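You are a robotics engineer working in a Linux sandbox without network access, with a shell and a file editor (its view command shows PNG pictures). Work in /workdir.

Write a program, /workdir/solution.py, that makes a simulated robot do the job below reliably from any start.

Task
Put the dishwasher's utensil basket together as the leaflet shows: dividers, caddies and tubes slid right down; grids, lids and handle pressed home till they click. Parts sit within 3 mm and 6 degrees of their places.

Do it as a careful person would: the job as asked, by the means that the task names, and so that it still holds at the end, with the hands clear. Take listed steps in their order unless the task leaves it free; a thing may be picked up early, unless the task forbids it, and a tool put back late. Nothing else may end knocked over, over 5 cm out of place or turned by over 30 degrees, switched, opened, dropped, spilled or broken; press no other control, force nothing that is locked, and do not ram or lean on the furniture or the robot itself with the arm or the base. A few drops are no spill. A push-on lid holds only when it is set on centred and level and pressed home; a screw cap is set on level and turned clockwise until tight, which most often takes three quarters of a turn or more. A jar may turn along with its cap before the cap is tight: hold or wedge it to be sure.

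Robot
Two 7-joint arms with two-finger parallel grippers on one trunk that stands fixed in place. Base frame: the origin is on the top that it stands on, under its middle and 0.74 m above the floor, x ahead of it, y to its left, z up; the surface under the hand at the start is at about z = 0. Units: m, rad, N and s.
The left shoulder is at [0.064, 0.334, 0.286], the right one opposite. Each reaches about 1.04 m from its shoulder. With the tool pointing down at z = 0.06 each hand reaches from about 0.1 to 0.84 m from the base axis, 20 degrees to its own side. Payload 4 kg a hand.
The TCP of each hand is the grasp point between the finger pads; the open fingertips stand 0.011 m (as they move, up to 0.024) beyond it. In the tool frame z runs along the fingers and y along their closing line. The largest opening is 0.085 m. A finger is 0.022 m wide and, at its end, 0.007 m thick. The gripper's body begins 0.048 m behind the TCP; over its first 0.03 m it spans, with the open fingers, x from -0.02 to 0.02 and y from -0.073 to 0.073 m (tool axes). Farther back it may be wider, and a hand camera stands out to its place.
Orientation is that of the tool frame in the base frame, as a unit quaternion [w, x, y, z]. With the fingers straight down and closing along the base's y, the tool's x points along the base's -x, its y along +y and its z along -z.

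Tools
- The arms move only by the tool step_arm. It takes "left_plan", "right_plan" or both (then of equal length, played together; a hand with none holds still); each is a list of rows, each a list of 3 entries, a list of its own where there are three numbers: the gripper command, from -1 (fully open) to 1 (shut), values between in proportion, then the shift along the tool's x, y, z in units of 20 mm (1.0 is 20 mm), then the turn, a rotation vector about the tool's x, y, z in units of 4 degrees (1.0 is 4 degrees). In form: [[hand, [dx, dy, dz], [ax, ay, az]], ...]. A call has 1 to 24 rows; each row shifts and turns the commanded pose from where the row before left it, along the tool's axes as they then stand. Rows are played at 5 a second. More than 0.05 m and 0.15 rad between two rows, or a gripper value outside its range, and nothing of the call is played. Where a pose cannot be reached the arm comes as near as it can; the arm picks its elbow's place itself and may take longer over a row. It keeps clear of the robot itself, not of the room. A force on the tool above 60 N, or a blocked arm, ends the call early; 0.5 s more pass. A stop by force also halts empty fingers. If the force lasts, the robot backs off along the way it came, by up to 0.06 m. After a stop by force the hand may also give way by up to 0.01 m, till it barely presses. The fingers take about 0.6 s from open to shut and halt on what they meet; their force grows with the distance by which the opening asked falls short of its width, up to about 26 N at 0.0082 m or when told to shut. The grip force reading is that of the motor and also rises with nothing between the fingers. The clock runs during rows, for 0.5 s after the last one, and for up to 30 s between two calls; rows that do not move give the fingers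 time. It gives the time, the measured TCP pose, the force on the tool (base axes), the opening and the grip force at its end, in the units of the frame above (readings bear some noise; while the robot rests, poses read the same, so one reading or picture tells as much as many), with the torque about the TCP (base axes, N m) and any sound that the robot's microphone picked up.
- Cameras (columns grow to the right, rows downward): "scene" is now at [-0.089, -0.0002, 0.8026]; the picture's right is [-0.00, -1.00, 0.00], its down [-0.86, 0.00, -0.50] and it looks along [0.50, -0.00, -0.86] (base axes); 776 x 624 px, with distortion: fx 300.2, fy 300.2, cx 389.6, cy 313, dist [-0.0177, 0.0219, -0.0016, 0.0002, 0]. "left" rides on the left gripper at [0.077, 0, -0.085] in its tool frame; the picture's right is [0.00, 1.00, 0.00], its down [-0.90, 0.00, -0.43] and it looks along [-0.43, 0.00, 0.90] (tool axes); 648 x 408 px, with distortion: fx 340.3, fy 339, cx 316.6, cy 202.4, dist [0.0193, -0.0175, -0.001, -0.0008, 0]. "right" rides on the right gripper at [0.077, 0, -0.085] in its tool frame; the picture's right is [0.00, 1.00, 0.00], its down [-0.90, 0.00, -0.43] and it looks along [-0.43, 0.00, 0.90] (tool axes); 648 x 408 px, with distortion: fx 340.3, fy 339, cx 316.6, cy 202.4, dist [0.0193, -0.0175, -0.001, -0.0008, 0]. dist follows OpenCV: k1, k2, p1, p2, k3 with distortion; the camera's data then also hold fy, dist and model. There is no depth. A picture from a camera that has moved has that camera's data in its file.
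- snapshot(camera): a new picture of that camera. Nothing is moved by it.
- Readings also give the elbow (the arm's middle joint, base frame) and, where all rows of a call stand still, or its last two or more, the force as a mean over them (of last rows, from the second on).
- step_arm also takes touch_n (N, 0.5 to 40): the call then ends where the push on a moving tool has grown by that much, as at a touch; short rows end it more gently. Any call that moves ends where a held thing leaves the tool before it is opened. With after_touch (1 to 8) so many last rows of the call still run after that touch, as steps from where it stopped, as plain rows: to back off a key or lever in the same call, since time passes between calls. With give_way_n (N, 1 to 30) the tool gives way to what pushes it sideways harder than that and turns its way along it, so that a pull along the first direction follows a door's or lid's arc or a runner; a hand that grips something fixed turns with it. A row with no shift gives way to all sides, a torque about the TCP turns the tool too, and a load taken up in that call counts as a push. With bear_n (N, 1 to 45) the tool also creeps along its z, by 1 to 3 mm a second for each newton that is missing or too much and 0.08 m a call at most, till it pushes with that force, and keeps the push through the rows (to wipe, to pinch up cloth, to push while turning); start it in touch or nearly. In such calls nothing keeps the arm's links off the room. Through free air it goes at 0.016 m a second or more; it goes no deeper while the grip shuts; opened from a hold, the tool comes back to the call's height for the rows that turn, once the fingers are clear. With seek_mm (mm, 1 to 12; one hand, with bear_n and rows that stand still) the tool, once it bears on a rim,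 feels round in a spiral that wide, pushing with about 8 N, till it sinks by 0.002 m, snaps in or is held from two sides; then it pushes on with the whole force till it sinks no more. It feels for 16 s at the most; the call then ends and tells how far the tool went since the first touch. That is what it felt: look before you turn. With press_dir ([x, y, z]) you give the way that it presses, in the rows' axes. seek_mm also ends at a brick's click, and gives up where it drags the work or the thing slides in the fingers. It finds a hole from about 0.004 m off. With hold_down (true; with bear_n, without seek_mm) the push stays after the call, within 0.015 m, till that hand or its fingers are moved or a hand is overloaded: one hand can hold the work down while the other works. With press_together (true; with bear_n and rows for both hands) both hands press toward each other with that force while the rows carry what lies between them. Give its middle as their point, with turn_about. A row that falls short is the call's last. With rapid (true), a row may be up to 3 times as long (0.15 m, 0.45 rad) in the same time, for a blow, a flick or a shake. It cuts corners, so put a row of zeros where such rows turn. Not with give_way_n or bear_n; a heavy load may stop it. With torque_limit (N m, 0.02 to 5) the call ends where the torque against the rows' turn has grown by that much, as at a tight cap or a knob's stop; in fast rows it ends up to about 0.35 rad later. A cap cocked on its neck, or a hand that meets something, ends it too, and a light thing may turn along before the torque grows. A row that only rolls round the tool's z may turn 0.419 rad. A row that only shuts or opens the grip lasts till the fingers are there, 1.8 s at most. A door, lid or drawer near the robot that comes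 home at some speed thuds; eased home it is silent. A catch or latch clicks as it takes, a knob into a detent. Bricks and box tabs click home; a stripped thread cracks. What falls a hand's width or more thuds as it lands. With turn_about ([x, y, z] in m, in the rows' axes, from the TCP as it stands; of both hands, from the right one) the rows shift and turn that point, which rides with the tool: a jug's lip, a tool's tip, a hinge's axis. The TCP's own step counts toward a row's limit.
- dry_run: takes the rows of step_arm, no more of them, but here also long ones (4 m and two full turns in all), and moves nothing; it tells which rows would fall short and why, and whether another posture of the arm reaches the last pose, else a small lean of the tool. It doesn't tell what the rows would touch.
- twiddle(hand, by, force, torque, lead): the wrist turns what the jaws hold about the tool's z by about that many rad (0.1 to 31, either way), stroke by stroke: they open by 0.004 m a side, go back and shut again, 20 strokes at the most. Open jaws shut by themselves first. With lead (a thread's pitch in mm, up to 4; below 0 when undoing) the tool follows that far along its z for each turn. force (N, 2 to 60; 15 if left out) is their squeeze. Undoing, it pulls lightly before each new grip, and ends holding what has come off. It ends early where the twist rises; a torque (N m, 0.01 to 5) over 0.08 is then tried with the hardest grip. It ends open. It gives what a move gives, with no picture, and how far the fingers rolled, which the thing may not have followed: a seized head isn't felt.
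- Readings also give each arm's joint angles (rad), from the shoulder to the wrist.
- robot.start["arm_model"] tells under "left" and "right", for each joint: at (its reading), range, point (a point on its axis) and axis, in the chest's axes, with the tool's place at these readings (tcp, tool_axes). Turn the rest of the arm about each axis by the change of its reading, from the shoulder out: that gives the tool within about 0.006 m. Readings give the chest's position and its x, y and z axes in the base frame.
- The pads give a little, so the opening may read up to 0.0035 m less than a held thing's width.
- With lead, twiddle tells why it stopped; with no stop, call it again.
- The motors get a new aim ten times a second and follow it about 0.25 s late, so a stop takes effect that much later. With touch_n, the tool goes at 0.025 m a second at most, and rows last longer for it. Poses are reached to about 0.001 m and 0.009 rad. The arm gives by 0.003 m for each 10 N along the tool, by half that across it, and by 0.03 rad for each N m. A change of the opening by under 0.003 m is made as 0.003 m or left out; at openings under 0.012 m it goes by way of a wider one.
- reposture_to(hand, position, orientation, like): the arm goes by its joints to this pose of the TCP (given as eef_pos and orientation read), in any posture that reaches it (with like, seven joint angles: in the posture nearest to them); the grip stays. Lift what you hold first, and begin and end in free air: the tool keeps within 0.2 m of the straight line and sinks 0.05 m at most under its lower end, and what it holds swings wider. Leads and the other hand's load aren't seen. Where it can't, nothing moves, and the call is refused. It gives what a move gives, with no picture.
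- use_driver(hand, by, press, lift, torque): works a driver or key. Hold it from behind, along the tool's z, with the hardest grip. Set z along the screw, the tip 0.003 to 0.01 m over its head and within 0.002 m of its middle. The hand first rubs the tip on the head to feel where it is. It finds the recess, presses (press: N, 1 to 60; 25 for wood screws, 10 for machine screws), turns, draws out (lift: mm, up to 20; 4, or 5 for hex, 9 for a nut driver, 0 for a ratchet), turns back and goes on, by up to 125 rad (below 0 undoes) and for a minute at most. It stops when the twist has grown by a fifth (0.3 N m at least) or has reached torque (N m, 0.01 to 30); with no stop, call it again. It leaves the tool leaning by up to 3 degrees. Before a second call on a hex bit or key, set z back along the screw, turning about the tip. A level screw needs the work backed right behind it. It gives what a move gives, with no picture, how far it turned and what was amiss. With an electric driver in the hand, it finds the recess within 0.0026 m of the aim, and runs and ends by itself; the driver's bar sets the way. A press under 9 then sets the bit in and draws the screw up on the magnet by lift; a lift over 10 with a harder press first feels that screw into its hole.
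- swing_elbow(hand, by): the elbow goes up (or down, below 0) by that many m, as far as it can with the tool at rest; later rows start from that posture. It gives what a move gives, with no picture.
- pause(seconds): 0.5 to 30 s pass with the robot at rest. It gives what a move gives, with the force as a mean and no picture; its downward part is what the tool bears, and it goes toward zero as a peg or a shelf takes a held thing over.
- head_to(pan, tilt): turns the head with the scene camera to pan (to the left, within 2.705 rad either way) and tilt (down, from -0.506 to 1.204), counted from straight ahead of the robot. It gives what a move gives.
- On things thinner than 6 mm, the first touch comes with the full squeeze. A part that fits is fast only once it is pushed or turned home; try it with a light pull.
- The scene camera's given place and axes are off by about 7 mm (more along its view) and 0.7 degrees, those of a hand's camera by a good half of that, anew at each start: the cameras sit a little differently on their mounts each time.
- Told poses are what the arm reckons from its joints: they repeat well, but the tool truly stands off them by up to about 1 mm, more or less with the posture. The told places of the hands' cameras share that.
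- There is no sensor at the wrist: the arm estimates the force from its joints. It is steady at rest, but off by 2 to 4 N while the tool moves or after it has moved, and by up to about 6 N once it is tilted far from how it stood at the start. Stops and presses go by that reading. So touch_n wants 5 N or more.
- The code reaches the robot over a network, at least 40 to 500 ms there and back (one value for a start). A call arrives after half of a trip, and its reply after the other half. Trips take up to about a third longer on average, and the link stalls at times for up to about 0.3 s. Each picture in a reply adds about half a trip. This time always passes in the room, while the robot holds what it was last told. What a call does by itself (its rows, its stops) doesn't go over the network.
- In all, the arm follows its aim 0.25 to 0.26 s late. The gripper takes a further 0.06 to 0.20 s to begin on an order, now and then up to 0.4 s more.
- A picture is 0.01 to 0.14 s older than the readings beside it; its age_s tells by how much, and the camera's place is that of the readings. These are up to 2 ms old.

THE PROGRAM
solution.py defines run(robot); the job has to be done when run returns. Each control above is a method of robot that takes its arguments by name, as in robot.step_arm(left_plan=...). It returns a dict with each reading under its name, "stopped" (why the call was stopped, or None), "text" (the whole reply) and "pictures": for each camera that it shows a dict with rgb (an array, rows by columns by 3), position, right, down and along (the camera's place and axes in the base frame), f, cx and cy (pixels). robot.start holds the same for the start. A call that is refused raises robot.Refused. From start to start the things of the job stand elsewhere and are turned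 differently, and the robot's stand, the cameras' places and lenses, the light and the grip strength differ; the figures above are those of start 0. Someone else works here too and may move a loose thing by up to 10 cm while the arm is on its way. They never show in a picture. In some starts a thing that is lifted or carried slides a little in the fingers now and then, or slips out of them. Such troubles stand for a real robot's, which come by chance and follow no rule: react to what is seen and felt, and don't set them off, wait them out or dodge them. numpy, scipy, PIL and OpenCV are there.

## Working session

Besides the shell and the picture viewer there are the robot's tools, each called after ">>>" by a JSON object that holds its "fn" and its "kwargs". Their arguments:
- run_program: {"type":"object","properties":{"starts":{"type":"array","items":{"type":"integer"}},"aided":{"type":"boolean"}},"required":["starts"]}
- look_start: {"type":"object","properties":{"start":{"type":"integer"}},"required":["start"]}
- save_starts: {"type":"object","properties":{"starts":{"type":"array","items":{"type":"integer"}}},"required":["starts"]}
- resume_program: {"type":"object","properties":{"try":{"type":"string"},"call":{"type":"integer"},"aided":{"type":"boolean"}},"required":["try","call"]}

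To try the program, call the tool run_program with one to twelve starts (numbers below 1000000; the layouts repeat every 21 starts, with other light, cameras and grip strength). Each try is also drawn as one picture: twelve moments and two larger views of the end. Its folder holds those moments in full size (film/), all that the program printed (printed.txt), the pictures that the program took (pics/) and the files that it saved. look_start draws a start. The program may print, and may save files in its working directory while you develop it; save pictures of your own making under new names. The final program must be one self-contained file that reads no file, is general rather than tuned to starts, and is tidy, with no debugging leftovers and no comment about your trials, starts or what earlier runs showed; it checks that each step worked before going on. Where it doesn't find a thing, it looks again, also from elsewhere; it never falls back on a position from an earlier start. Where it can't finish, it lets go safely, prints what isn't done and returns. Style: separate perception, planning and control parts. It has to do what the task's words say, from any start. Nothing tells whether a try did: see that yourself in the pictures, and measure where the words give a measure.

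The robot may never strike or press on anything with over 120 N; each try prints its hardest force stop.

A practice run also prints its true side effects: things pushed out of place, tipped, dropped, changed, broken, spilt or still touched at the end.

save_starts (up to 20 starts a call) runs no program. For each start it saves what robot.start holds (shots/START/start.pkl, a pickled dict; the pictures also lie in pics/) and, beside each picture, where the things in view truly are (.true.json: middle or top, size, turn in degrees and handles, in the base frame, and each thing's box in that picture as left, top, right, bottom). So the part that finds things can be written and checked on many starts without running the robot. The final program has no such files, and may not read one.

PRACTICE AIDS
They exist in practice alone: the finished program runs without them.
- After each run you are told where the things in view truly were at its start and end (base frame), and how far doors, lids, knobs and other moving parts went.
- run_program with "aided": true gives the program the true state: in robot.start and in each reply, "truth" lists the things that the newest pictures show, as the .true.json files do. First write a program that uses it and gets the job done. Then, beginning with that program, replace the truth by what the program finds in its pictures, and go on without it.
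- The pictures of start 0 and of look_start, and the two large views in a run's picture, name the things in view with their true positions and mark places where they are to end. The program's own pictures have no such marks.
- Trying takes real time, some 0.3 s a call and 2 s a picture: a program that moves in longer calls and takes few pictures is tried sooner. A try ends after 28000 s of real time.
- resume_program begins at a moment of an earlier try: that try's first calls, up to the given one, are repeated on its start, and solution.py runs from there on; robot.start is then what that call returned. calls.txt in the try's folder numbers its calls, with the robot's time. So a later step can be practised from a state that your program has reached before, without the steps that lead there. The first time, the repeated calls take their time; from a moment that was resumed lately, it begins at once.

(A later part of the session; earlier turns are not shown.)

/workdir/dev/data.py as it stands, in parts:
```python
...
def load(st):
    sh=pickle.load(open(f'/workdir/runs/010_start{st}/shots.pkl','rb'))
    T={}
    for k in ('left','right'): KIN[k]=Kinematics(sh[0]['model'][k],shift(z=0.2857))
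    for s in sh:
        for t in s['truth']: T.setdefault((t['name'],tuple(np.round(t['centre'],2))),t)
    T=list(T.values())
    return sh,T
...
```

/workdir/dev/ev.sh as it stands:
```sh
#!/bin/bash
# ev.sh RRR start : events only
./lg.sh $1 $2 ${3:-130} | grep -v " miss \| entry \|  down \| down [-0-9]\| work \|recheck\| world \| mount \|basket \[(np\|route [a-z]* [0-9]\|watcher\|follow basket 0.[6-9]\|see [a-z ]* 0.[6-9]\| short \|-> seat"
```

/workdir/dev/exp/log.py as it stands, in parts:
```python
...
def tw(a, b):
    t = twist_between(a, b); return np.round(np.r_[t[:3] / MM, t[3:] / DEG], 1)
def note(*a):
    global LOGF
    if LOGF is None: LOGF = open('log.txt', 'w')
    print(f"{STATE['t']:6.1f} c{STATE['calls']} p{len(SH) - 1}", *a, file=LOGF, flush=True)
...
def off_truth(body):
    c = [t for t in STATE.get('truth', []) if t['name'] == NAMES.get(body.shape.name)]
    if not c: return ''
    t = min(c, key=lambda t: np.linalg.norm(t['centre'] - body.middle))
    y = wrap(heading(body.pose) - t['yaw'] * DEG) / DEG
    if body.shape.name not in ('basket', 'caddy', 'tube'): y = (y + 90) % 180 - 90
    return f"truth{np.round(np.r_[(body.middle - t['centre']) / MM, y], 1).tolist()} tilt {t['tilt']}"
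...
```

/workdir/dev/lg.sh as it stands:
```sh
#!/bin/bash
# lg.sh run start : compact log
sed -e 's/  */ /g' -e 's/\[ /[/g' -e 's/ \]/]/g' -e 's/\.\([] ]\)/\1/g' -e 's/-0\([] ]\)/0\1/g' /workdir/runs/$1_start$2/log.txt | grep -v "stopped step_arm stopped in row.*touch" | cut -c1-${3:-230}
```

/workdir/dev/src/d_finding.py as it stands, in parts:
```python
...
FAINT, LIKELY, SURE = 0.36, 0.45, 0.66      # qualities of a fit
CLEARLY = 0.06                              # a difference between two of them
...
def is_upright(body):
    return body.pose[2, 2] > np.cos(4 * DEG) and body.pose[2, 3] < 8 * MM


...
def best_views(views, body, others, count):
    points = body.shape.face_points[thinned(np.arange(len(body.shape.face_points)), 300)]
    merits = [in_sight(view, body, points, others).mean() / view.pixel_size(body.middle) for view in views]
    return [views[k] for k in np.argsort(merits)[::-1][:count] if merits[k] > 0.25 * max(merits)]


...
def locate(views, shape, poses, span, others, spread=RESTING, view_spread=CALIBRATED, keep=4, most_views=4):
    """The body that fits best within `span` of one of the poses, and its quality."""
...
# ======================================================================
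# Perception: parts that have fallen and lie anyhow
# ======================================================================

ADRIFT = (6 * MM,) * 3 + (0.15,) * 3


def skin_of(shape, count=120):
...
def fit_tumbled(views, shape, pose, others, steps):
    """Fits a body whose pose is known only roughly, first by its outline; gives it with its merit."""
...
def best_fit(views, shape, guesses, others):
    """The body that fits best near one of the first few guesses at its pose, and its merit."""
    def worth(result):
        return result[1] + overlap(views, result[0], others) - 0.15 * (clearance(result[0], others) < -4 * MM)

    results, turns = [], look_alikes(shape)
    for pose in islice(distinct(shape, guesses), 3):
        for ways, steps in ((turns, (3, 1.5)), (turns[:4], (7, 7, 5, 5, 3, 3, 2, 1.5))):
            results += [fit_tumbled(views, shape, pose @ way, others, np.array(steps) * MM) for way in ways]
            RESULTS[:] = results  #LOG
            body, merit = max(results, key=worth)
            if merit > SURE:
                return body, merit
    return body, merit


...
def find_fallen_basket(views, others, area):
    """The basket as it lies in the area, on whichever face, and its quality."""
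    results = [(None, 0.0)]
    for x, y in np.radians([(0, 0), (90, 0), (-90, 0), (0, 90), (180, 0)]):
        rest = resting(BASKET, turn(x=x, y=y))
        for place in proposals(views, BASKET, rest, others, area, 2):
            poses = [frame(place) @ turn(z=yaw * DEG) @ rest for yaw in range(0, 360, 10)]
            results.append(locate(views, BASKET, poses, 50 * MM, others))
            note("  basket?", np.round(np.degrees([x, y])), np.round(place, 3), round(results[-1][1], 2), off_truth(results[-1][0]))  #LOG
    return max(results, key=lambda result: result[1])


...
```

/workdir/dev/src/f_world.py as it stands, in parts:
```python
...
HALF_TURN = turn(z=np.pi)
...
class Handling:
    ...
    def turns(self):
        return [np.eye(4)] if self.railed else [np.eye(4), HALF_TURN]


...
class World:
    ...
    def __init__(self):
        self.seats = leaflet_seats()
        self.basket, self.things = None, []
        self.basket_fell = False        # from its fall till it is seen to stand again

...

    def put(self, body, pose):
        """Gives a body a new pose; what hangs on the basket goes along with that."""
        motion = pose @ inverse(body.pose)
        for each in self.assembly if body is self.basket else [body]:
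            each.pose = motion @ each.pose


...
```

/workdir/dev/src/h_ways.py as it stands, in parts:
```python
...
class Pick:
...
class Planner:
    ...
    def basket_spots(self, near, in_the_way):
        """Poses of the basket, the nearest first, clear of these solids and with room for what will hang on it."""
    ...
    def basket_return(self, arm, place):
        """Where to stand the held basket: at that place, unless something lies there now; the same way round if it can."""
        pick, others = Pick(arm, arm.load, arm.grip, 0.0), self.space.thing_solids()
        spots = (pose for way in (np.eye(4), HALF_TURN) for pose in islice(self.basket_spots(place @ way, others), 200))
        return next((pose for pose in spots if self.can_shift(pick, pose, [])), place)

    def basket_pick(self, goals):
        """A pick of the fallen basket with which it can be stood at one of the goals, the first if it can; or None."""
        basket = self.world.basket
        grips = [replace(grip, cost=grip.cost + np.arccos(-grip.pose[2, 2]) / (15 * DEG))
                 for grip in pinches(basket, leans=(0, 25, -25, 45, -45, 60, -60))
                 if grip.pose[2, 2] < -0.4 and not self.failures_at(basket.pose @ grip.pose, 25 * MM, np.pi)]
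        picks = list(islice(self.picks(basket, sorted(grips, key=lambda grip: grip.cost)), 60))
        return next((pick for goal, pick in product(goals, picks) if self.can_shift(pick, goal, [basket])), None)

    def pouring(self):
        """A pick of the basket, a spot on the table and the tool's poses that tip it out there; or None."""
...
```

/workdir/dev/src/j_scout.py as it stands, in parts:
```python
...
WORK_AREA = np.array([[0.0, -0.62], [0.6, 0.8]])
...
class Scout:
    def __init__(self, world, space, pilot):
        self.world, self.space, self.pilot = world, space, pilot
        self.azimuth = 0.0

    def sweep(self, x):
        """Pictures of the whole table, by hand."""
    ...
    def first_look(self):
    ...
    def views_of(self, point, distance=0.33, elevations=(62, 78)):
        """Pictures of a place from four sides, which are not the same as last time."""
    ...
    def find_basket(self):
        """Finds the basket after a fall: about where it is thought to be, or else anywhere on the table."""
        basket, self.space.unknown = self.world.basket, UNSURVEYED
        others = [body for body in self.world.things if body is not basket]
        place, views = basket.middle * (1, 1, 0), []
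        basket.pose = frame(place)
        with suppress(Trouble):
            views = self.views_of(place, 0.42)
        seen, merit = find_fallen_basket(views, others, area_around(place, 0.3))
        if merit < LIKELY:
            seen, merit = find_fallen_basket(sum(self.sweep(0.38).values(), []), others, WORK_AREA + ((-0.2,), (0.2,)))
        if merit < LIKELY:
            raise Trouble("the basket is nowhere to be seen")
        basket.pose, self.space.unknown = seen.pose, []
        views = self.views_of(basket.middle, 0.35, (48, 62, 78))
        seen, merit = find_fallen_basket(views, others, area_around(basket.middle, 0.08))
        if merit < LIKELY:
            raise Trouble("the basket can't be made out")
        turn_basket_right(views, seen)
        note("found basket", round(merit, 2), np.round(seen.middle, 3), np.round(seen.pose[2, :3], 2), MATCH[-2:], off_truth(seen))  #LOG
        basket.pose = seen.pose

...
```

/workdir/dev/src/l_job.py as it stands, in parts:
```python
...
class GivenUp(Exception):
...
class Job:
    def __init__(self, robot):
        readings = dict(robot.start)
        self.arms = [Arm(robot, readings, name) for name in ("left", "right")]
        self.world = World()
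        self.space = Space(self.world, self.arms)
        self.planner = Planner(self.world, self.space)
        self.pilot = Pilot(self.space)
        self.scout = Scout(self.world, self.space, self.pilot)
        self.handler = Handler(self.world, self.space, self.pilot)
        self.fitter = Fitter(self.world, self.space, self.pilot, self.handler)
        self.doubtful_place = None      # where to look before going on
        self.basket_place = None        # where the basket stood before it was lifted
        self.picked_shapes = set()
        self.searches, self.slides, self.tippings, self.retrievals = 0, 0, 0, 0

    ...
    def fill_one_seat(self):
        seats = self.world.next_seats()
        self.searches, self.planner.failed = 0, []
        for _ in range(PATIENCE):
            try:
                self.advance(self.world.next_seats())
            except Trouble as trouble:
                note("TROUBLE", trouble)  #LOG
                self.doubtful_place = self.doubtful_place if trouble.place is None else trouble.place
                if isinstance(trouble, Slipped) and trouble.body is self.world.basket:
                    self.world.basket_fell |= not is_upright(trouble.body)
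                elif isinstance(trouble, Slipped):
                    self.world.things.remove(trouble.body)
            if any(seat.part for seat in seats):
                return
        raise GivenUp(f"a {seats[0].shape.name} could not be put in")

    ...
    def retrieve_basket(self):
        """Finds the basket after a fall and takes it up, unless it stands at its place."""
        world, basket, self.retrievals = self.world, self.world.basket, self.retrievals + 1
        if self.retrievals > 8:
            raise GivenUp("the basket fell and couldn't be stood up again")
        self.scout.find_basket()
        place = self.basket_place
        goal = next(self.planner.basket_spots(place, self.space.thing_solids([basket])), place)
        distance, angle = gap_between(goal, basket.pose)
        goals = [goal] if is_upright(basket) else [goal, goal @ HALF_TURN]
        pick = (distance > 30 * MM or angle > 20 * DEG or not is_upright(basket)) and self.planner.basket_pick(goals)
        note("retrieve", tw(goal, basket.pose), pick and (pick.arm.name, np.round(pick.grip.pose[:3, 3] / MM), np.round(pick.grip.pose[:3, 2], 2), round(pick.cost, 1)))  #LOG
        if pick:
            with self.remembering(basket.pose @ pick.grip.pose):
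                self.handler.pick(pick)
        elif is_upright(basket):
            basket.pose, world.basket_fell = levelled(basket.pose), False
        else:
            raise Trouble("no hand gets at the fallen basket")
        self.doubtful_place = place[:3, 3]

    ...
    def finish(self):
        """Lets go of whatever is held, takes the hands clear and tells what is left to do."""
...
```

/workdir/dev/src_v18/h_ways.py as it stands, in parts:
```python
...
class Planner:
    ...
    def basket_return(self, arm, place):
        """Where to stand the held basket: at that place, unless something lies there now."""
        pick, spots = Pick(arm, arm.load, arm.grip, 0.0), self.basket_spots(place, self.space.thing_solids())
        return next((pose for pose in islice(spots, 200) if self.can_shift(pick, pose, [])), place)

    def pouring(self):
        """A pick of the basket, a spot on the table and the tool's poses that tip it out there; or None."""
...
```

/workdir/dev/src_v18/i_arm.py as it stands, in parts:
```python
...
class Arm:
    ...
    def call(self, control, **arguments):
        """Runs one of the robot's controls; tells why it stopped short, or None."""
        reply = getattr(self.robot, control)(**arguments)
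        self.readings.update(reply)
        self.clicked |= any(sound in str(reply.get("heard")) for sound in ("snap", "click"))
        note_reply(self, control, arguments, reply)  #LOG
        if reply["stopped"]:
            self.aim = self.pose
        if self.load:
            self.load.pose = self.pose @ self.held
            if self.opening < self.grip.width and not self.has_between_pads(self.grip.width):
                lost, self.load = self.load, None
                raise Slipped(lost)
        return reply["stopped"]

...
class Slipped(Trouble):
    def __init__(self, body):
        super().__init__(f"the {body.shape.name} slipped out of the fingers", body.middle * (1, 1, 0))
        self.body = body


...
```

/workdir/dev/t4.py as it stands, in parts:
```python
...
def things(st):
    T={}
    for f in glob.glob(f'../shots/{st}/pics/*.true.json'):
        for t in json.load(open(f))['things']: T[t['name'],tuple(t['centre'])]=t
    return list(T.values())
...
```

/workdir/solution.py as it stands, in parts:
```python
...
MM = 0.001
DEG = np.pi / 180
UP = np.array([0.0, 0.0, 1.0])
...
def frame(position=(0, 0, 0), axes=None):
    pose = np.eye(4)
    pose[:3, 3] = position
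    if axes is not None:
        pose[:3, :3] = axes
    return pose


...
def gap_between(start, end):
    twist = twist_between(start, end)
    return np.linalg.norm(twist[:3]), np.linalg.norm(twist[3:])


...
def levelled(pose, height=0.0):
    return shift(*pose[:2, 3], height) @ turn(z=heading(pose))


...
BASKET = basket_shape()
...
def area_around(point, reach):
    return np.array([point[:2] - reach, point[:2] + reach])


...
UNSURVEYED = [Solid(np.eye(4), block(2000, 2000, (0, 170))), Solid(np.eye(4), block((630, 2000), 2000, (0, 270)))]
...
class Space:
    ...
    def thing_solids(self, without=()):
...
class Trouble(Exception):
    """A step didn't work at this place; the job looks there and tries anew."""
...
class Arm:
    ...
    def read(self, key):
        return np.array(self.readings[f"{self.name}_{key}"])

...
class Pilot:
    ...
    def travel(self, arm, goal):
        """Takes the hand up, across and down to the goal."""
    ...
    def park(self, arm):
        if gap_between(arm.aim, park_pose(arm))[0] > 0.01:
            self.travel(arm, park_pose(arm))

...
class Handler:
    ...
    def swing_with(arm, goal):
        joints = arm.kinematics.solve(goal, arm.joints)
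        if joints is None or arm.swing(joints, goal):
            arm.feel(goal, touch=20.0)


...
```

```bash
cd /workdir/dev; cat > /tmp/p.py <<'EOF'
def sub(f,a,b):
    s=open('src/'+f).read(); assert s.count(a)==1,(f,a,s.count(a)); open('src/'+f,'w').write(s.replace(a,b))
sub('d_finding.py','''            results.append(locate(views, BASKET, poses, 50 * MM, others))
''','''            body, merit = locate(views, BASKET, poses, 50 * MM, others)
            results.append((body, merit))
            if FAINT < merit < SURE:        # it may lean on something
                results.append(fit_tumbled(best_views(views, body, others, 4), BASKET, body.pose, others, FROM_AFAR))
''')
sub('d_finding.py','''ADRIFT = (6 * MM,) * 3 + (0.15,) * 3
''','''ADRIFT = (6 * MM,) * 3 + (0.15,) * 3
FROM_NEARBY, FROM_AFAR = np.array([3, 1.5]) * MM, np.array([7, 7, 5, 5, 3, 3, 2, 1.5]) * MM     # steps of a fit
''')
sub('d_finding.py','''((turns, (3, 1.5)), (turns[:4], (7, 7, 5, 5, 3, 3, 2, 1.5))):
            results += [fit_tumbled(views, shape, pose @ way, others, np.array(steps) * MM) for way in ways]''','''((turns, FROM_NEARBY), (turns[:4], FROM_AFAR)):
            results += [fit_tumbled(views, shape, pose @ way, others, steps) for way in ways]''')
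sub('d_finding.py','''# Perception: parts that have fallen and lie anyhow''','''# Perception: things that have fallen and lie anyhow''')
sub('f_world.py','''    def put(self, body, pose):''','''    def lose(self, body):
        """Notes that a body has slipped out of the fingers."""
        if body is not self.basket:
            self.things.remove(body)
        elif not is_upright(body):
            body.pose, self.basket_fell = frame(body.middle * (1, 1, 0)), True

    def put(self, body, pose):''')
sub('f_world.py','''# from its fall till it is seen to stand again''','''# from its fall till it is seen back on its floor''')
sub('l_job.py','''                if isinstance(trouble, Slipped) and trouble.body is self.world.basket:
                    self.world.basket_fell |= not is_upright(trouble.body)
                elif isinstance(trouble, Slipped):
                    self.world.things.remove(trouble.body)
''','''                if isinstance(trouble, Slipped):
                    self.world.lose(trouble.body)
''')
sub('j_scout.py','''        basket.pose = frame(place)
''','')
sub('j_scout.py','''        if merit < LIKELY:
            raise Trouble("the basket can't be made out")''','''        if merit < SURE - CLEARLY:
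            raise Trouble("it can't be made out how the basket lies")''')
sub('h_ways.py','''        """Where to stand the held basket: at that place, unless something lies there now; the same way round if it can."""
        pick, others = Pick(arm, arm.load, arm.grip, 0.0), self.space.thing_solids()
        spots = (pose for way in (np.eye(4), HALF_TURN) for pose in islice(self.basket_spots(place @ way, others), 200))
''','''        """Where to stand the held basket: at that place, unless something lies there now."""
        pick, others = Pick(arm, arm.load, arm.grip, 0.0), self.space.thing_solids()
        places = [place, place @ HALF_TURN] if self.world.basket_fell else [place]
        spots = (pose for near in places for pose in islice(self.basket_spots(near, others), 200))
''')
sub('h_ways.py','''"""A pick of the fallen basket with which it can be stood at one of the goals, the first if it can; or None."""''','''"""A pick that can stand the fallen basket at one of the goals, at the first if possible; or None."""''')
sub('l_job.py','''        world, basket, self.retrievals = self.world, self.world.basket, self.retrievals + 1
        if self.retrievals > 8:
            raise GivenUp("the basket fell and couldn't be stood up again")
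        self.scout.find_basket()
        place = self.basket_place
        goal = next(self.planner.basket_spots(place, self.space.thing_solids([basket])), place)
        distance, angle = gap_between(goal, basket.pose)
        goals = [goal] if is_upright(basket) else [goal, goal @ HALF_TURN]
        pick = (distance > 30 * MM or angle > 20 * DEG or not is_upright(basket)) and self.planner.basket_pick(goals)
''','''        basket, place, self.retrievals = self.world.basket, self.basket_place, self.retrievals + 1
        if self.retrievals > 8:
            raise GivenUp("the basket fell and couldn't be put back")
        self.scout.find_basket()
        goal = next(self.planner.basket_spots(place, self.space.thing_solids([basket])), place)
        distance, angle = gap_between(goal, basket.pose)
        if is_upright(basket):
            pick = (distance > 30 * MM or angle > 20 * DEG) and self.planner.basket_pick([goal])
        else:
            pick = self.planner.basket_pick([goal, goal @ HALF_TURN])
''')
sub('l_job.py','''basket.pose, world.basket_fell = levelled(basket.pose), False''','''basket.pose, self.world.basket_fell = levelled(basket.pose), False''')
EOF
python3 /tmp/p.py; cat > exp/drop.py <<'EOF'
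def experiment(job):
    w = job.world
    job.scout.first_look()
    home = w.basket.pose
    pick, spot, tools = job.planner.pouring(); arm = pick.arm; job.basket_place = home
    job.handler.pick(pick)
    kind = ['park', 'park', 'pour'][int(home[0, 3] * 1e3 + 0.5) % 3]
    if kind == 'park': job.pilot.park(arm)
    else:
        job.pilot.travel(arm, tools[0]); job.handler.swing_with(arm, tools[1])
    note('DROP', kind, np.round(w.basket.middle, 3))
    row = lambda c: {f'{arm.name}_plan': [[c, [0, 0, 0], [0, 0, 0]]] * 3}
    arm.robot.step_arm(**row(-0.6)); arm.robot.step_arm(**row(arm.command)); STATE['calls'] += 2
    job.doubtful_place = spot; job.retrievals = 4
    try: job.fill_one_seat()
    except GivenUp as e: note('GIVEN UP', e)
    note('END', tw(home, w.basket.pose), off_truth(w.basket))
    job.finish()
EOF
python3 build.py; python3 lint.py; awk 'length>120' ../solution.py; cp ../solution.py clean_v19.py; diff clean_v18.py clean_v19.py; python3 build.py exp/log.py exp/drop.py
```

```text
3071 lines
unused def __len__
unused local search row
unused local search row
unused local detour tree
unused local detour tree
['open']
1040c1040
< # Perception: parts that have fallen and lie anyhow
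---
> # Perception: things that have fallen and lie anyhow
1043a1044
> FROM_NEARBY, FROM_AFAR = np.array([3, 1.5]) * MM, np.array([7, 7, 5, 5, 3, 3, 2, 1.5]) * MM     # steps of a fit
1189,1190c1190,1191
<         for ways, steps in ((turns, (3, 1.5)), (turns[:4], (7, 7, 5, 5, 3, 3, 2, 1.5))):
<             results += [fit_tumbled(views, shape, pose @ way, others, np.array(steps) * MM) for way in ways]
---
>         for ways, steps in ((turns, FROM_NEARBY), (turns[:4], FROM_AFAR)):
>             results += [fit_tumbled(views, shape, pose @ way, others, steps) for way in ways]
1213a1215,1228
> def find_fallen_basket(views, others, area):
>     """The basket as it lies in the area, on whichever face, and its quality."""
>     results = [(None, 0.0)]
>     for x, y in np.radians([(0, 0), (90, 0), (-90, 0), (0, 90), (180, 0)]):
>         rest = resting(BASKET, turn(x=x, y=y))
>         for place in proposals(views, BASKET, rest, others, area, 2):
>             poses = [frame(place) @ turn(z=yaw * DEG) @ rest for yaw in range(0, 360, 10)]
>             body, merit = locate(views, BASKET, poses, 50 * MM, others)
>             results.append((body, merit))
>             if FAINT < merit < SURE:        # it may lean on something
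>                 results.append(fit_tumbled(best_views(views, body, others, 4), BASKET, body.pose, others, FROM_AFAR))
>     return max(results, key=lambda result: result[1])
> 
> 
1447a1463
>         self.basket_fell = False        # from its fall till it is seen back on its floor
1508a1525,1531
>     def lose(self, body):
>         """Notes that a body has slipped out of the fingers."""
>         if body is not self.basket:
>             self.things.remove(body)
>         elif not is_upright(body):
>             body.pose, self.basket_fell = frame(body.middle * (1, 1, 0)), True
> 
2062,2063c2085,2097
<         pick, spots = Pick(arm, arm.load, arm.grip, 0.0), self.basket_spots(place, self.space.thing_solids())
<         return next((pose for pose in islice(spots, 200) if self.can_shift(pick, pose, [])), place)
---
>         pick, others = Pick(arm, arm.load, arm.grip, 0.0), self.space.thing_solids()
>         places = [place, place @ HALF_TURN] if self.world.basket_fell else [place]
>         spots = (pose for near in places for pose in islice(self.basket_spots(near, others), 200))
>         return next((pose for pose in spots if self.can_shift(pick, pose, [])), place)
> 
>     def basket_pick(self, goals):
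>         """A pick that can stand the fallen basket at one of the goals, at the first if possible; or None."""
>         basket = self.world.basket
>         grips = [replace(grip, cost=grip.cost + np.arccos(-grip.pose[2, 2]) / (15 * DEG))
>                  for grip in pinches(basket, leans=(0, 25, -25, 45, -45, 60, -60))
>                  if grip.pose[2, 2] < -0.4 and not self.failures_at(basket.pose @ grip.pose, 25 * MM, np.pi)]
>         picks = list(islice(self.picks(basket, sorted(grips, key=lambda grip: grip.cost)), 60))
>         return next((pick for goal, pick in product(goals, picks) if self.can_shift(pick, goal, [basket])), None)
2363c2397
<     def views_of(self, point, distance=0.33):
---
>     def views_of(self, point, distance=0.33, elevations=(62, 78)):
2366c2400
<         sides = [(self.azimuth + turned * DEG, elevation * DEG) for elevation in (62, 78)
---
>         sides = [(self.azimuth + turned * DEG, elevation * DEG) for elevation in elevations
2422a2457,2476
>     def find_basket(self):
>         """Finds the basket after a fall: about where it is thought to be, or else anywhere on the table."""
>         basket, self.space.unknown = self.world.basket, UNSURVEYED
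>         others = [body for body in self.world.things if body is not basket]
>         place, views = basket.middle * (1, 1, 0), []
>         with suppress(Trouble):
>             views = self.views_of(place, 0.42)
>         seen, merit = find_fallen_basket(views, others, area_around(place, 0.3))
>         if merit < LIKELY:
>             seen, merit = find_fallen_basket(sum(self.sweep(0.38).values(), []), others, WORK_AREA + ((-0.2,), (0.2,)))
>         if merit < LIKELY:
>             raise Trouble("the basket is nowhere to be seen")
>         basket.pose, self.space.unknown = seen.pose, []
>         views = self.views_of(basket.middle, 0.35, (48, 62, 78))
>         seen, merit = find_fallen_basket(views, others, area_around(basket.middle, 0.08))
>         if merit < SURE - CLEARLY:
>             raise Trouble("it can't be made out how the basket lies")
>         turn_basket_right(views, seen)
>         basket.pose = seen.pose
> 
2474c2528
<         standing = body in self.world.assembly
---
>         standing = body in self.world.assembly and not self.world.basket_fell
2844c2898
<         self.searches, self.slides, self.tippings = 0, 0, 0
---
>         self.searches, self.slides, self.tippings, self.retrievals = 0, 0, 0, 0
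2863,2864c2917,2918
<                 if isinstance(trouble, Slipped) and trouble.body is not self.world.basket:
<                     self.world.things.remove(trouble.body)
---
>                 if isinstance(trouble, Slipped):
>                     self.world.lose(trouble.body)
2871a2926,2928
>         holder = next((arm for arm in self.arms if arm.load), None)
>         if world.basket_fell and not holder:
>             return self.retrieve_basket()
2874d2930
<         holder = next((arm for arm in self.arms if arm.load), None)
2992a3049,3069
> 
>     def retrieve_basket(self):
>         """Finds the basket after a fall and takes it up, unless it stands at its place."""
>         basket, place, self.retrievals = self.world.basket, self.basket_place, self.retrievals + 1
>         if self.retrievals > 8:
>             raise GivenUp("the basket fell and couldn't be put back")
>         self.scout.find_basket()
>         goal = next(self.planner.basket_spots(place, self.space.thing_solids([basket])), place)
>         distance, angle = gap_between(goal, basket.pose)
>         if is_upright(basket):
>             pick = (distance > 30 * MM or angle > 20 * DEG) and self.planner.basket_pick([goal])
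>         else:
>             pick = self.planner.basket_pick([goal, goal @ HALF_TURN])
>         if pick:
>             with self.remembering(basket.pose @ pick.grip.pose):
>                 self.handler.pick(pick)
>         elif is_upright(basket):
>             basket.pose, self.world.basket_fell = levelled(basket.pose), False
>         else:
>             raise Trouble("no hand gets at the fallen basket")
>         self.doubtful_place = place[:3, 3]
3200 lines
```

>>> {"fn": "run_program", "kwargs": {"starts": [11,15,4,19], "aided": true}}

```text
start 11: the program ran to its end; ended at 652 s after 218 calls; force stops 0; side effects: none; picture: runs/059_start11/film.png
truly, at the start (base frame, m): utensil basket middle [0.42, 0.09, 0.05], turned -103.0 degrees; basket divider middle [0.404, 0.475, 0.052], turned -91.0 degrees; side caddy middle [0.241, 0.457, 0.039], turned -87.0 degrees; chopstick tube middle [0.456, -0.19, 0.044], turned -180.0 degrees; basket divider middle [0.402, 0.4, 0.052], turned -91.0 degrees; side caddy middle [0.252, 0.348, 0.039], turned -1.0 degrees; chopstick tube middle [0.456, -0.27, 0.044], turned -180.0 degrees; caddy lid middle [0.36, -0.23, 0.017], turned -90.0 degrees; fork grid middle [0.27, -0.138, 0.017], turned 160.0 degrees; spoon grid middle [0.245, -0.23, 0.017], turned -90.0 degrees; caddy lid middle [0.36, -0.308, 0.017], turned -90.0 degrees; fork grid middle [0.245, -0.308, 0.017], turned -90.0 degrees; spoon grid middle [0.37, -0.152, 0.017], turned -90.0 degrees; basket handle middle [0.4, 0.323, 0.082], turned -91.0 degrees; utensil basket leaflet middle [0.631, 0.064, 0.133], turned -87.0 degrees; grid tray middle [0.34, -0.23, 0.006], turned -90.0 degrees
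truly, at the end (base frame, m): utensil basket middle [0.424, 0.091, 0.05], turned -103.0 degrees; basket divider middle [0.416, 0.039, 0.052], turned -103.0 degrees; side caddy middle [0.241, 0.457, 0.039], turned -87.0 degrees; chopstick tube middle [0.456, -0.19, 0.044], turned 180.0 degrees; basket divider middle [0.402, 0.4, 0.052], turned -91.0 degrees; side caddy middle [0.252, 0.348, 0.039], turned -1.0 degrees; chopstick tube middle [0.456, -0.27, 0.044], turned 180.0 degrees; caddy lid middle [0.36, -0.23, 0.017], turned -90.0 degrees; fork grid middle [0.27, -0.138, 0.017], turned 160.0 degrees; spoon grid middle [0.243, -0.235, 0.017], turned -96.0 degrees; caddy lid middle [0.36, -0.308, 0.017], turned -90.0 degrees; fork grid middle [0.249, -0.315, 0.017], turned -80.0 degrees; spoon grid middle [0.37, -0.152, 0.017], turned -90.0 degrees; basket handle middle [0.4, 0.323, 0.082], turned -91.0 degrees; checked napkin middle [0.13, -0.569, 0.017], its own corners [[0.077, -0.566, 0.025], [0.139, -0.657, 0.003], [0.106, -0.611, 0.032], [0.07, -0.458, 0.003]], 19% lying open; divider tray middle [0.342, 0.401, 0.012], turned -91.0 degrees
Not done: divider, spoon grid, spoon grid, fork grid, fork grid, caddy, caddy, caddy lid, caddy lid, tube, tube, handle

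start 15: the program ran to its end; ended at 875 s after 294 calls; force stops 0; side effects: none; picture: runs/059_start15/film.png
truly, at the start (base frame, m): utensil basket middle [0.445, 0.146, 0.05], turned -89.0 degrees; basket divider middle [0.427, 0.522, 0.052], turned -91.0 degrees; side caddy middle [0.293, 0.522, 0.039], turned 145.0 degrees; chopstick tube middle [0.443, -0.19, 0.044], turned 173.0 degrees; basket divider middle [0.426, 0.447, 0.052], turned -91.0 degrees; side caddy middle [0.24, 0.393, 0.039], turned 17.0 degrees; chopstick tube middle [0.433, -0.269, 0.044], turned 173.0 degrees; caddy lid middle [0.343, -0.217, 0.017], turned -97.0 degrees; fork grid middle [0.146, -0.11, 0.015], turned -83.0 degrees; spoon grid middle [0.266, -0.201, 0.017], turned -1.0 degrees; caddy lid middle [0.333, -0.295, 0.017], turned -97.0 degrees; fork grid middle [0.219, -0.28, 0.017], turned -97.0 degrees; spoon grid middle [0.363, -0.141, 0.017], turned -97.0 degrees; basket handle middle [0.424, 0.37, 0.082], turned -91.0 degrees; utensil basket leaflet middle [0.64, 0.135, 0.133], turned -90.0 degrees; grid tray middle [0.323, -0.215, 0.006], turned -97.0 degrees
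truly, at the end (base frame, m): utensil basket middle [0.443, 0.148, 0.05], turned -88.0 degrees; basket divider middle [0.427, 0.522, 0.052], turned -91.0 degrees; side caddy middle [0.293, 0.522, 0.039], turned 145.0 degrees; chopstick tube middle [0.443, -0.19, 0.044], turned 173.0 degrees; basket divider middle [0.448, 0.096, 0.052], turned -88.0 degrees; side caddy middle [0.24, 0.393, 0.039], turned 17.0 degrees; chopstick tube middle [0.433, -0.269, 0.044], turned 173.0 degrees; caddy lid middle [0.343, -0.217, 0.017], turned -97.0 degrees; fork grid middle [0.146, -0.11, 0.015], turned -83.0 degrees; spoon grid middle [0.266, -0.201, 0.017], turned -1.0 degrees; caddy lid middle [0.333, -0.295, 0.017], turned -97.0 degrees; fork grid middle [0.219, -0.28, 0.017], turned -97.0 degrees; spoon grid middle [0.363, -0.141, 0.017], turned -97.0 degrees; basket handle middle [0.424, 0.371, 0.082], turned -91.0 degrees; checked napkin middle [0.13, -0.519, 0.017], its own corners [[0.077, -0.516, 0.025], [0.139, -0.607, 0.003], [0.106, -0.561, 0.032], [0.07, -0.408, 0.003]], 19% lying open; divider tray middle [0.366, 0.448, 0.012], turned -91.0 degrees
Not done: divider, spoon grid, spoon grid, fork grid, fork grid, caddy, caddy, caddy lid, caddy lid, tube, tube, handle

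start 4: the program ran to its end; ended at 794 s after 239 calls; force stops 0; side effects: none; picture: runs/059_start4/film.png
truly, at the start (base frame, m): utensil basket middle [0.428, 0.142, 0.05], turned -89.0 degrees; basket divider middle [0.402, 0.513, 0.052], turned -86.0 degrees; side caddy middle [0.29, 0.507, 0.039], turned 127.0 degrees; chopstick tube middle [0.456, -0.14, 0.044], turned -180.0 degrees; basket divider middle [0.407, 0.438, 0.052], turned -86.0 degrees; side caddy middle [0.325, 0.359, 0.039], turned -80.0 degrees; chopstick tube middle [0.456, -0.22, 0.044], turned -180.0 degrees; caddy lid middle [0.36, -0.18, 0.017], turned -90.0 degrees; fork grid middle [0.177, -0.102, 0.017], turned -74.0 degrees; spoon grid middle [0.245, -0.18, 0.017], turned -90.0 degrees; caddy lid middle [0.36, -0.258, 0.017], turned -90.0 degrees; fork grid middle [0.245, -0.258, 0.017], turned -90.0 degrees; spoon grid middle [0.37, -0.102, 0.017], turned -90.0 degrees; basket handle middle [0.413, 0.362, 0.082], turned -86.0 degrees; utensil basket leaflet middle [0.64, 0.239, 0.133], turned -90.0 degrees; grid tray middle [0.34, -0.18, 0.006], turned -90.0 degrees
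truly, at the end (base frame, m): utensil basket middle [0.397, -0.742, 0.05], turned -3.0 degrees; basket divider middle [0.402, 0.513, 0.052], turned -86.0 degrees; side caddy middle [0.29, 0.507, 0.039], turned 127.0 degrees; chopstick tube middle [0.456, -0.14, 0.044], turned -180.0 degrees; basket divider middle [0.407, 0.438, 0.052], turned -86.0 degrees; side caddy middle [0.325, 0.359, 0.039], turned -80.0 degrees; chopstick tube middle [0.456, -0.22, 0.044], turned -180.0 degrees; caddy lid middle [0.36, -0.18, 0.017], turned -90.0 degrees; fork grid middle [0.177, -0.102, 0.017], turned -74.0 degrees; spoon grid middle [0.245, -0.18, 0.017], turned -90.0 degrees; caddy lid middle [0.36, -0.258, 0.017], turned -90.0 degrees; fork grid middle [0.245, -0.258, 0.017], turned -90.0 degrees; spoon grid middle [0.37, -0.102, 0.017], turned -90.0 degrees; basket handle middle [0.413, 0.362, 0.082], turned -86.0 degrees; checked napkin middle [0.13, -0.519, 0.017], its own corners [[0.077, -0.516, 0.025], [0.139, -0.607, 0.003], [0.106, -0.561, 0.032], [0.07, -0.408, 0.003]], 19% lying open; divider tray middle [0.348, 0.434, 0.012], turned -86.0 degrees
Not done: divider, divider, spoon grid, spoon grid, fork grid, fork grid, caddy, caddy, caddy lid, caddy lid, tube, tube, handle

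start 19: the program ran to its end; ended at 742 s after 254 calls; force stops 0; side effects: none; picture: runs/059_start19/film.png
truly, at the start (base frame, m): utensil basket middle [0.429, 0.133, 0.05], turned -84.0 degrees; basket divider middle [0.398, 0.521, 0.052], turned -87.0 degrees; side caddy middle [0.294, 0.5, 0.039], turned -118.0 degrees; chopstick tube middle [0.456, -0.14, 0.044], turned -180.0 degrees; basket divider middle [0.402, 0.446, 0.052], turned -87.0 degrees; side caddy middle [0.222, 0.354, 0.039], turned 88.0 degrees; chopstick tube middle [0.456, -0.22, 0.044], turned -180.0 degrees; caddy lid middle [0.36, -0.18, 0.017], turned -90.0 degrees; fork grid middle [0.245, -0.102, 0.017], turned -90.0 degrees; spoon grid middle [0.245, -0.18, 0.017], turned -90.0 degrees; caddy lid middle [0.36, -0.258, 0.017], turned -90.0 degrees; fork grid middle [0.245, -0.258, 0.017], turned -90.0 degrees; spoon grid middle [0.37, -0.102, 0.017], turned -90.0 degrees; basket handle middle [0.405, 0.37, 0.082], turned -87.0 degrees; grid tray middle [0.34, -0.18, 0.006], turned -90.0 degrees; utensil basket leaflet middle [0.628, 0.164, 0.133], turned -88.0 degrees
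truly, at the end (base frame, m): utensil basket middle [0.429, 0.134, 0.05], turned -84.0 degrees; basket divider middle [0.398, 0.52, 0.052], turned -87.0 degrees; side caddy middle [0.294, 0.499, 0.039], turned -118.0 degrees; chopstick tube middle [0.456, -0.14, 0.044], turned -180.0 degrees; basket divider middle [0.438, 0.083, 0.052], turned 96.0 degrees; side caddy middle [0.221, 0.354, 0.039], turned 88.0 degrees; chopstick tube middle [0.456, -0.22, 0.044], turned -180.0 degrees; caddy lid middle [0.36, -0.18, 0.017], turned -90.0 degrees; fork grid middle [0.245, -0.102, 0.017], turned -90.0 degrees; spoon grid middle [0.245, -0.18, 0.017], turned -90.0 degrees; caddy lid middle [0.36, -0.258, 0.017], turned -90.0 degrees; fork grid middle [0.245, -0.258, 0.017], turned -90.0 degrees; spoon grid middle [0.37, -0.102, 0.017], turned -90.0 degrees; basket handle middle [0.405, 0.369, 0.082], turned -87.0 degrees; checked napkin middle [0.13, -0.519, 0.017], its own corners [[0.077, -0.516, 0.025], [0.139, -0.607, 0.003], [0.106, -0.561, 0.032], [0.07, -0.408, 0.003]], 19% lying open; divider tray middle [0.342, 0.442, 0.012], turned -87.0 degrees
Not done: divider, spoon grid, spoon grid, fork grid, fork grid, caddy, caddy, caddy lid, caddy lid, tube, tube, handle
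```

```bash
cd /workdir/dev; cp clean_v19.py ../solution.py; for s in 11 15 4 19; do echo "#### $s"; ./ev.sh 059 $s 200 | grep -v "basket? " | sed 's/np.float64//g' | cut -c1-200 | head -40; done
```

```text
#### 11
 189.7 c64 p18 gripped 0.0068 [0 -0.4 -0.4 0.1 -0.3 -0.1]
 192.7 c66 p18 refused it found no way there; nothing moved
 211.6 c70 p18 DROP pour [0.256 -0.053 0.198]
 216.7 c73 p18 TROUBLE the basket slipped out of the fingers
 289.4 c98 p26 found basket 0.73 [0.13 -0.171 0.057] [-0.01 -0.14 0.99] [((0.6409119226081992), 581), ((0.2697506055706589), 385)] truth[0.6, 1.1, -0.6, -0.5] tilt 8
 289.4 c98 p26 retrieve [-291.6 -260.3 7.4 11.3 -0.7 -151.8] ('right', array([-100., -18., 100]), array([0 , 0.55, -0.84]), (5.7))
 340.9 c107 p27 gripped 0.0028 [-0.2 -0.3 0 -0.2 -0.1 0]
 378.9 c122 p31 -> LAY False False False
 378.9 c122 p31 basket back [0 0 0 0 0 0]
 504.4 c159 p40 found basket 0.73 [0.424 0.091 0.05] [0 0 1] [((0.6390704102259548), 278), ((0.3940056083122903), 154)] truth[0.7, -0.1, -0.1, -0.0] tilt 0
 504.4 c159 p40 retrieve [2.5 0.3 -0.1 0 0 0.3] False
 564.0 c171 p44 == divider left from [0.405 0.474 0.053] seat lean 0 cost 0.0
 585.6 c180 p45 gripped 0.0028 [0.1 0.1 -0.5 -0.1 0 0.1]
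 641.0 c215 p55 seat 0.84 [-0.1 0.3 0.1 0.2 0.2 0] truth[0.4, 0.6, 0.1, 0.1] tilt 0
 641.0 c215 p55 END [2.9 0.5 -0.1 0 0 0.4] truth[0.1, 0.1, -0.1, 0.1] tilt 0
 651.5 c217 p55 cpu 252
#### 15
 196.8 c65 p18 gripped 0.0067 [-0.3 -0.1 0.3 0 -0.2 0]
 206.3 c69 p18 DROP park [0.32 -0.601 0.375]
 236.5 c83 p22 -> LAY False False False
 236.5 c83 p22 basket back [0 0 0 0 0 0]
 246.9 c85 p22 TROUBLE the basket slipped out of the fingers
 358.5 c124 p34 TROUBLE the basket is nowhere to be seen
 530.9 c174 p50 found basket 0.76 [0.454 -0.68 0.049] [0 -1 0] [((0.6390016678888789), 596), ((0.3184403039381592), 439)] truth[-1.0, 1.6, -0.3, 0.6] tilt 90
 530.9 c174 p50 retrieve [-20.7 -869.6 45.2 -45 81.3 43.1] ('right', array([-100., -17., 101]), array([0 , 0.5 , -0.87]), (6.6))
 581.4 c182 p51 gripped 0.0028 [0 -0.6 1 0 0 0]
 584.1 c184 p51 refused it found no way there; nothing moved
 612.9 c198 p55 -> LAY False False False
 612.9 c198 p55 basket back [0 0 0 0 0 0]
 737.6 c234 p64 found basket 0.74 [0.441 0.149 0.05] [0 0 1] [((0.7193875177654593), 144), ((0.23079286563276813), 99)] truth[-1.4, 0.8, -0.3, 0.5] tilt 0
 737.6 c234 p64 retrieve [-3 1.6 -0.3 0.1 0.1 0.1] False
 795.4 c246 p68 == divider left from [0.424 0.448 0.053] seat lean 0 cost 0.0
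 814.2 c255 p69 gripped 0.0028 [0.1 -0.3 -0.6 -0.1 -0.1 -0.2]
 864.9 c291 p79 seat 0.71 [1 0.1 -0.1 0.1 -0.8 -0.1] truth[-1.1, -0.1, -0.2, -0.3] tilt 0
 864.9 c291 p79 END [-2 1.4 0 0 0 0.3] truth[-1.5, 0.8, -0.1, -0.3] tilt 0
 874.5 c293 p79 cpu 263
#### 4
 192.3 c65 p18 gripped 0.0067 [-0.1 0.1 -0.3 0 -0.3 0.2]
 202.2 c69 p18 DROP park [0.319 -0.601 0.374]
 235.3 c83 p22 -> LAY False False False
 235.3 c83 p22 basket back [0 0 0 0 0 0]
 245.7 c85 p22 TROUBLE the basket slipped out of the fingers
 368.2 c124 p34 TROUBLE the basket is nowhere to be seen
 502.5 c162 p46 TROUBLE the basket is nowhere to be seen
 642.2 c200 p58 TROUBLE the basket is nowhere to be seen
 777.2 c238 p70 TROUBLE the basket is nowhere to be seen
 777.2 c238 p70 GIVEN UP the basket fell and couldn't be put back
 777.2 c238 p70 END [139.4 -346.4 0.1 0 0 89.3] truth[175.5, 533.3, 0.0, 3.0] tilt 0
 794.4 c239 p70 cpu 213
#### 19
 185.7 c65 p18 gripped 0.0069 [0.1 0.3 -0.4 -0.1 -0.2 0]
 195.0 c68 p18 DROP park [0.32 -0.6 0.374]
 225.6 c82 p22 -> LAY False False False
 225.6 c82 p22 basket back [0 0 0 0 0 0]
 237.2 c84 p22 TROUBLE the basket slipped out of the fingers
 377.3 c135 p38 found basket 0.76 [0.418 -0.675 0.048] [0 -1 0] [((0.7226858790750882), 585), ((0.3466687354888271), 419)] truth[-0.4, -1.2, -0.5, 0.4] tilt 90
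 377.3 c135 p38 retrieve [-36.5 -853.2 44.9 -54.5 75.9 46.2] ('right', array([-100., -17., 101]), array([0 , 0.5 , -0.87]), (6.6))
 419.2 c140 p39 see basket 0.55 [0.4 0.8 -0.2 0 0.3 -0.1] truth[0.1, -0.4, -0.9, 0.2] tilt 90
 446.7 c148 p40 gripped 0.0033 [-0.1 -0.4 0.9 0 -0.2 0]
 449.5 c150 p40 refused it found no way there; nothing moved
 482.8 c164 p44 -> LAY False False False
 482.8 c164 p44 basket back [0 0 0 0 0 0]
 601.8 c200 p53 found basket 0.77 [0.43 0.132 0.05] [0 0 1] [((0.6894430636785153), 144), ((0.2674939085687803), 99)] truth[0.7, -0.0, -0.1, 0.3] tilt 0
 601.8 c200 p53 retrieve [0 -0.1 -0.1 0.1 0 0.2] False
 663.4 c212 p57 == divider left from [0.401 0.446 0.052] seat lean 0 cost 0.0
 679.7 c221 p58 gripped 0.0026 [0.1 0.6 -0.6 0.2 0.1 0]
 729.5 c251 p66 seat 0.8 [-0.1 0.3 0.3 0.2 0 0.1] truth[1.3, -0.4, 0.4, 0.3] tilt 0
 729.5 c251 p66 END [0.2 1.7 0.1 0 0 0.1] truth[0.9, -0.2, 0.1, 0.2] tilt 0
 742.1 c253 p66 cpu 205
```

```bash
cd /workdir/dev; cat > /tmp/p.py <<'EOF'
def sub(f,a,b):
    s=open('src/'+f).read(); assert s.count(a)==1,(f,a,s.count(a)); open('src/'+f,'w').write(s.replace(a,b))
sub('i_arm.py','''            self.load.pose = self.pose @ self.held
''','''            last_held, self.load.pose = self.load.middle, self.pose @ self.held
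''')
sub('i_arm.py','raise Slipped(lost)','raise Slipped(lost, last_held)')
sub('i_arm.py','''    def __init__(self, body):
        super().__init__(f"the {body.shape.name} slipped out of the fingers", body.middle * (1, 1, 0))
        self.body = body
''','''    def __init__(self, body, last_held):
        super().__init__(f"the {body.shape.name} slipped out of the fingers", body.middle * (1, 1, 0))
        self.body, self.last_held = body, last_held
''')
s=open('src/j_scout.py').read()
a=s.index('    def find_basket(self):'); b=s.index('        views = self.views_of(basket.middle, 0.35')
s=s[:a]+'''    def wide_looks(self, places):
        """Pictures from high up with the area that they show: of these places, and then of the whole table."""
        for place in places:
            with suppress(Trouble):
                yield self.views_of(place * (1, 1, 0), 0.42), area_around(place, 0.3)
        yield sum(self.sweep(0.38).values(), []), WORK_AREA + ((-0.2,), (0.2,))

    def find_basket(self, last_held):
        """Finds out where and how the basket lies after a fall."""
        basket, self.space.unknown = self.world.basket, UNSURVEYED
        others = [body for body in self.world.things if body is not basket]
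        for views, area in self.wide_looks([basket.middle, last_held]):
            seen, merit = find_fallen_basket(views, others, area)
            if merit > LIKELY:
                break
        else:
            raise Trouble("the basket is nowhere to be seen")
        basket.pose, self.space.unknown = seen.pose, []
'''+s[b:]
open('src/j_scout.py','w').write(s)
sub('l_job.py','''                    self.world.lose(trouble.body)
''','''                    self.world.lose(trouble.body)
                    self.last_held = trouble.last_held
''')
sub('l_job.py','''        self.picked_shapes = set()
''','''        self.last_held = None           # where the thing that slipped last was still in the fingers
        self.picked_shapes = set()
''')
sub('l_job.py','self.scout.find_basket()','self.scout.find_basket(self.last_held)')
EOF
python3 /tmp/p.py; python3 build.py; python3 lint.py; awk 'length>120' ../solution.py; cp ../solution.py clean_v19.py; grep -n "def wide_looks" -A32 ../solution.py; grep -h "basket? " ../runs/059_start{4,15,19}/log.txt | awk '{print $3}' | uniq -c | head -40; grep -h "basket? " ../runs/059_start{4,19}/log.txt | cut -c1-110 | awk '$3=="p26"||$3=="p34"' | sed 's/  */ /g' | head -50
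python3 build.py exp/log.py exp/drop.py
```

```text
3078 lines
unused def __len__
unused local search row
unused local search row
unused local detour tree
unused local detour tree
['open']
2457:    def wide_looks(self, places):
2458-        """Pictures from high up with the area that they show: of these places, and then of the whole table."""
2459-        for place in places:
2460-            with suppress(Trouble):
2461-                yield self.views_of(place * (1, 1, 0), 0.42), area_around(place, 0.3)
2462-        yield sum(self.sweep(0.38).values(), []), WORK_AREA + ((-0.2,), (0.2,))
2463-
2464-    def find_basket(self, last_held):
2465-        """Finds out where and how the basket lies after a fall."""
2466-        basket, self.space.unknown = self.world.basket, UNSURVEYED
2467-        others = [body for body in self.world.things if body is not basket]
2468-        for views, area in self.wide_looks([basket.middle, last_held]):
2469-            seen, merit = find_fallen_basket(views, others, area)
2470-            if merit > LIKELY:
2471-                break
2472-        else:
2473-            raise Trouble("the basket is nowhere to be seen")
2474-        basket.pose, self.space.unknown = seen.pose, []
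2475-        views = self.views_of(basket.middle, 0.35, (48, 62, 78))
2476-        seen, merit = find_fallen_basket(views, others, area_around(basket.middle, 0.08))
2477-        if merit < SURE - CLEARLY:
2478-            raise Trouble("it can't be made out how the basket lies")
2479-        turn_basket_right(views, seen)
2480-        basket.pose = seen.pose
2481-
2482-    def add_missing(self, views, area):
2483-        """Looks for the parts that are not accounted for, however they may lie."""
2484-        world = self.world
2485-        if world.missing(DIVIDER):
2486-            world.things += find_by_holes(views, world.things, area, world.missing(DIVIDER))
2487-        for seat in world.next_seats():
2488-            if world.missing(seat.shape):
2489-                world.things += find_seated(views, seat.shape, world.host(seat).pose @ seat.pose, world.things)
     10 p26
     10 p34
     10 p38
     10 p46
     10 p50
     10 p58
     10 p62
     10 p70
     10 p26
     10 p34
     10 p38
     10 p46
     10 p50
     10 p60
     10 p64
     10 p34
     10 p38
     10 p49
     10 p53
 278.1 c98 p26 basket? [0. 0.] [0.692 0.031 0. ] 0.11 truth[362.3, 795.2, -0.8, 126.8] tilt 0
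 278.1 c98 p26 basket? [0. 0.] [ 0.737 -0.044 0. ] 0.08 truth[391.7, 688.7, 0.3, -89.0] tilt 0
 278.1 c98 p26 basket? [90. 0.] [0.692 0.046 0. ] 0.27 truth[253.5, 819.0, -2.0, -175.0] tilt 0
 278.1 c98 p26 basket? [90. 0.] [ 0.722 -0.029 0. ] 0.09 truth[391.8, 681.6, 0.5, 94.7] tilt 0
 278.1 c98 p26 basket? [-90. 0.] [0.692 0.031 0. ] 0.29 truth[249.2, 821.9, -2.1, 2.9] tilt 0
 278.1 c98 p26 basket? [-90. 0.] [ 0.722 -0.059 0. ] 0.11 truth[395.7, 749.3, -0.4, -74.2] tilt 0
 278.1 c98 p26 basket? [ 0. 90.] [0.692 0.046 0. ] 0.17 truth[346.2, 811.6, 57.9, -80.9] tilt 0
 278.1 c98 p26 basket? [ 0. 90.] [0.617 0.001 0. ] 0.2 truth[279.3, 816.6, 59.3, -35.9] tilt 0
 278.1 c98 p26 basket? [180. 0.] [0.677 0.016 0. ] 0.12 truth[354.0, 795.7, -0.3, 124.3] tilt 0
 278.1 c98 p26 basket? [180. 0.] [ 0.707 -0.059 0. ] 0.11 truth[379.8, 745.6, 0.2, -58.1] tilt 0
 368.2 c124 p34 basket? [0. 0.] [0.7 0.05 0. ] 0.3 truth[275.5, 821.7, 0.8, 180.0] tilt 0
 368.2 c124 p34 basket? [0. 0.] [0.715 0.485 0. ] 0.19 truth[324.4, 1176.5, 0.2, 34.9] tilt 0
 368.2 c124 p34 basket? [90. 0.] [0.67 0.05 0. ] 0.25 truth[294.0, 818.2, -2.2, -179.2] tilt 0
 368.2 c124 p34 basket? [90. 0.] [0.73 0.47 0. ] 0.17 truth[388.3, 1232.3, -0.8, 89.6] tilt 0
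 368.2 c124 p34 basket? [-90. 0.] [0.67 0.05 0. ] 0.26 truth[295.2, 821.4, -2.3, -177.4] tilt 0
 368.2 c124 p34 basket? [-90. 0.] [ 0.73 -0.04 0. ] 0.15 truth[402.4, 687.3, -2.4, -93.6] tilt 0
 368.2 c124 p34 basket? [ 0. 90.] [0.685 0.05 0. ] 0.27 truth[284.2, 815.7, 58.5, 128.5] tilt 0
 368.2 c124 p34 basket? [ 0. 90.] [0.715 0.44 0. ] 0.17 truth[374.1, 1164.9, 59.5, 76.7] tilt 0
 368.2 c124 p34 basket? [180. 0.] [0.685 0.035 0. ] 0.3 truth[274.1, 822.1, 1.5, -3.0] tilt 0
 368.2 c124 p34 basket? [180. 0.] [ 0.685 -0.055 0. ] 0.16 truth[356.4, 736.7, -1.6, -56.2] tilt 0
 331.4 c123 p34 basket? [0. 0.] [ 0.67 -0.025 0. ] 0.25 truth[255.7, 677.4, 3.2, 27.0] tilt 90
 331.4 c123 p34 basket? [0. 0.] [0.745 0.02 0. ] 0.13 truth[373.9, 651.4, 1.6, 114.7] tilt 90
 331.4 c123 p34 basket? [90. 0.] [0.655 0.005 0. ] 0.25 truth[261.2, 680.0, -1.3, -152.9] tilt 90
 331.4 c123 p34 basket? [90. 0.] [ 0.43 -0.655 0. ] 0.61 truth[3.0, -3.4, -10.9, -178.5] tilt 90
 331.4 c123 p34 basket? [-90. 0.] [0.685 0.005 0. ] 0.31 truth[256.1, 679.1, 0.3, -153.1] tilt 90
 331.4 c123 p34 basket? [-90. 0.] [0.715 0.44 0. ] 0.15 truth[367.0, 1066.1, -1.6, -73.7] tilt 90
 331.4 c123 p34 basket? [ 0. 90.] [0.73 0.005 0. ] 0.16 truth[367.2, 604.8, 59.2, 93.3] tilt 90
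 331.4 c123 p34 basket? [ 0. 90.] [0.64 0.005 0. ] 0.25 truth[257.2, 679.7, 59.5, 0.8] tilt 90
 331.4 c123 p34 basket? [180. 0.] [ 0.685 -0.025 0. ] 0.31 truth[240.0, 677.9, 0.1, 27.0] tilt 90
 331.4 c123 p34 basket? [180. 0.] [0.685 0.44 0. ] 0.17 truth[341.2, 1051.4, 0.3, -95.5] tilt 90
3207 lines
```

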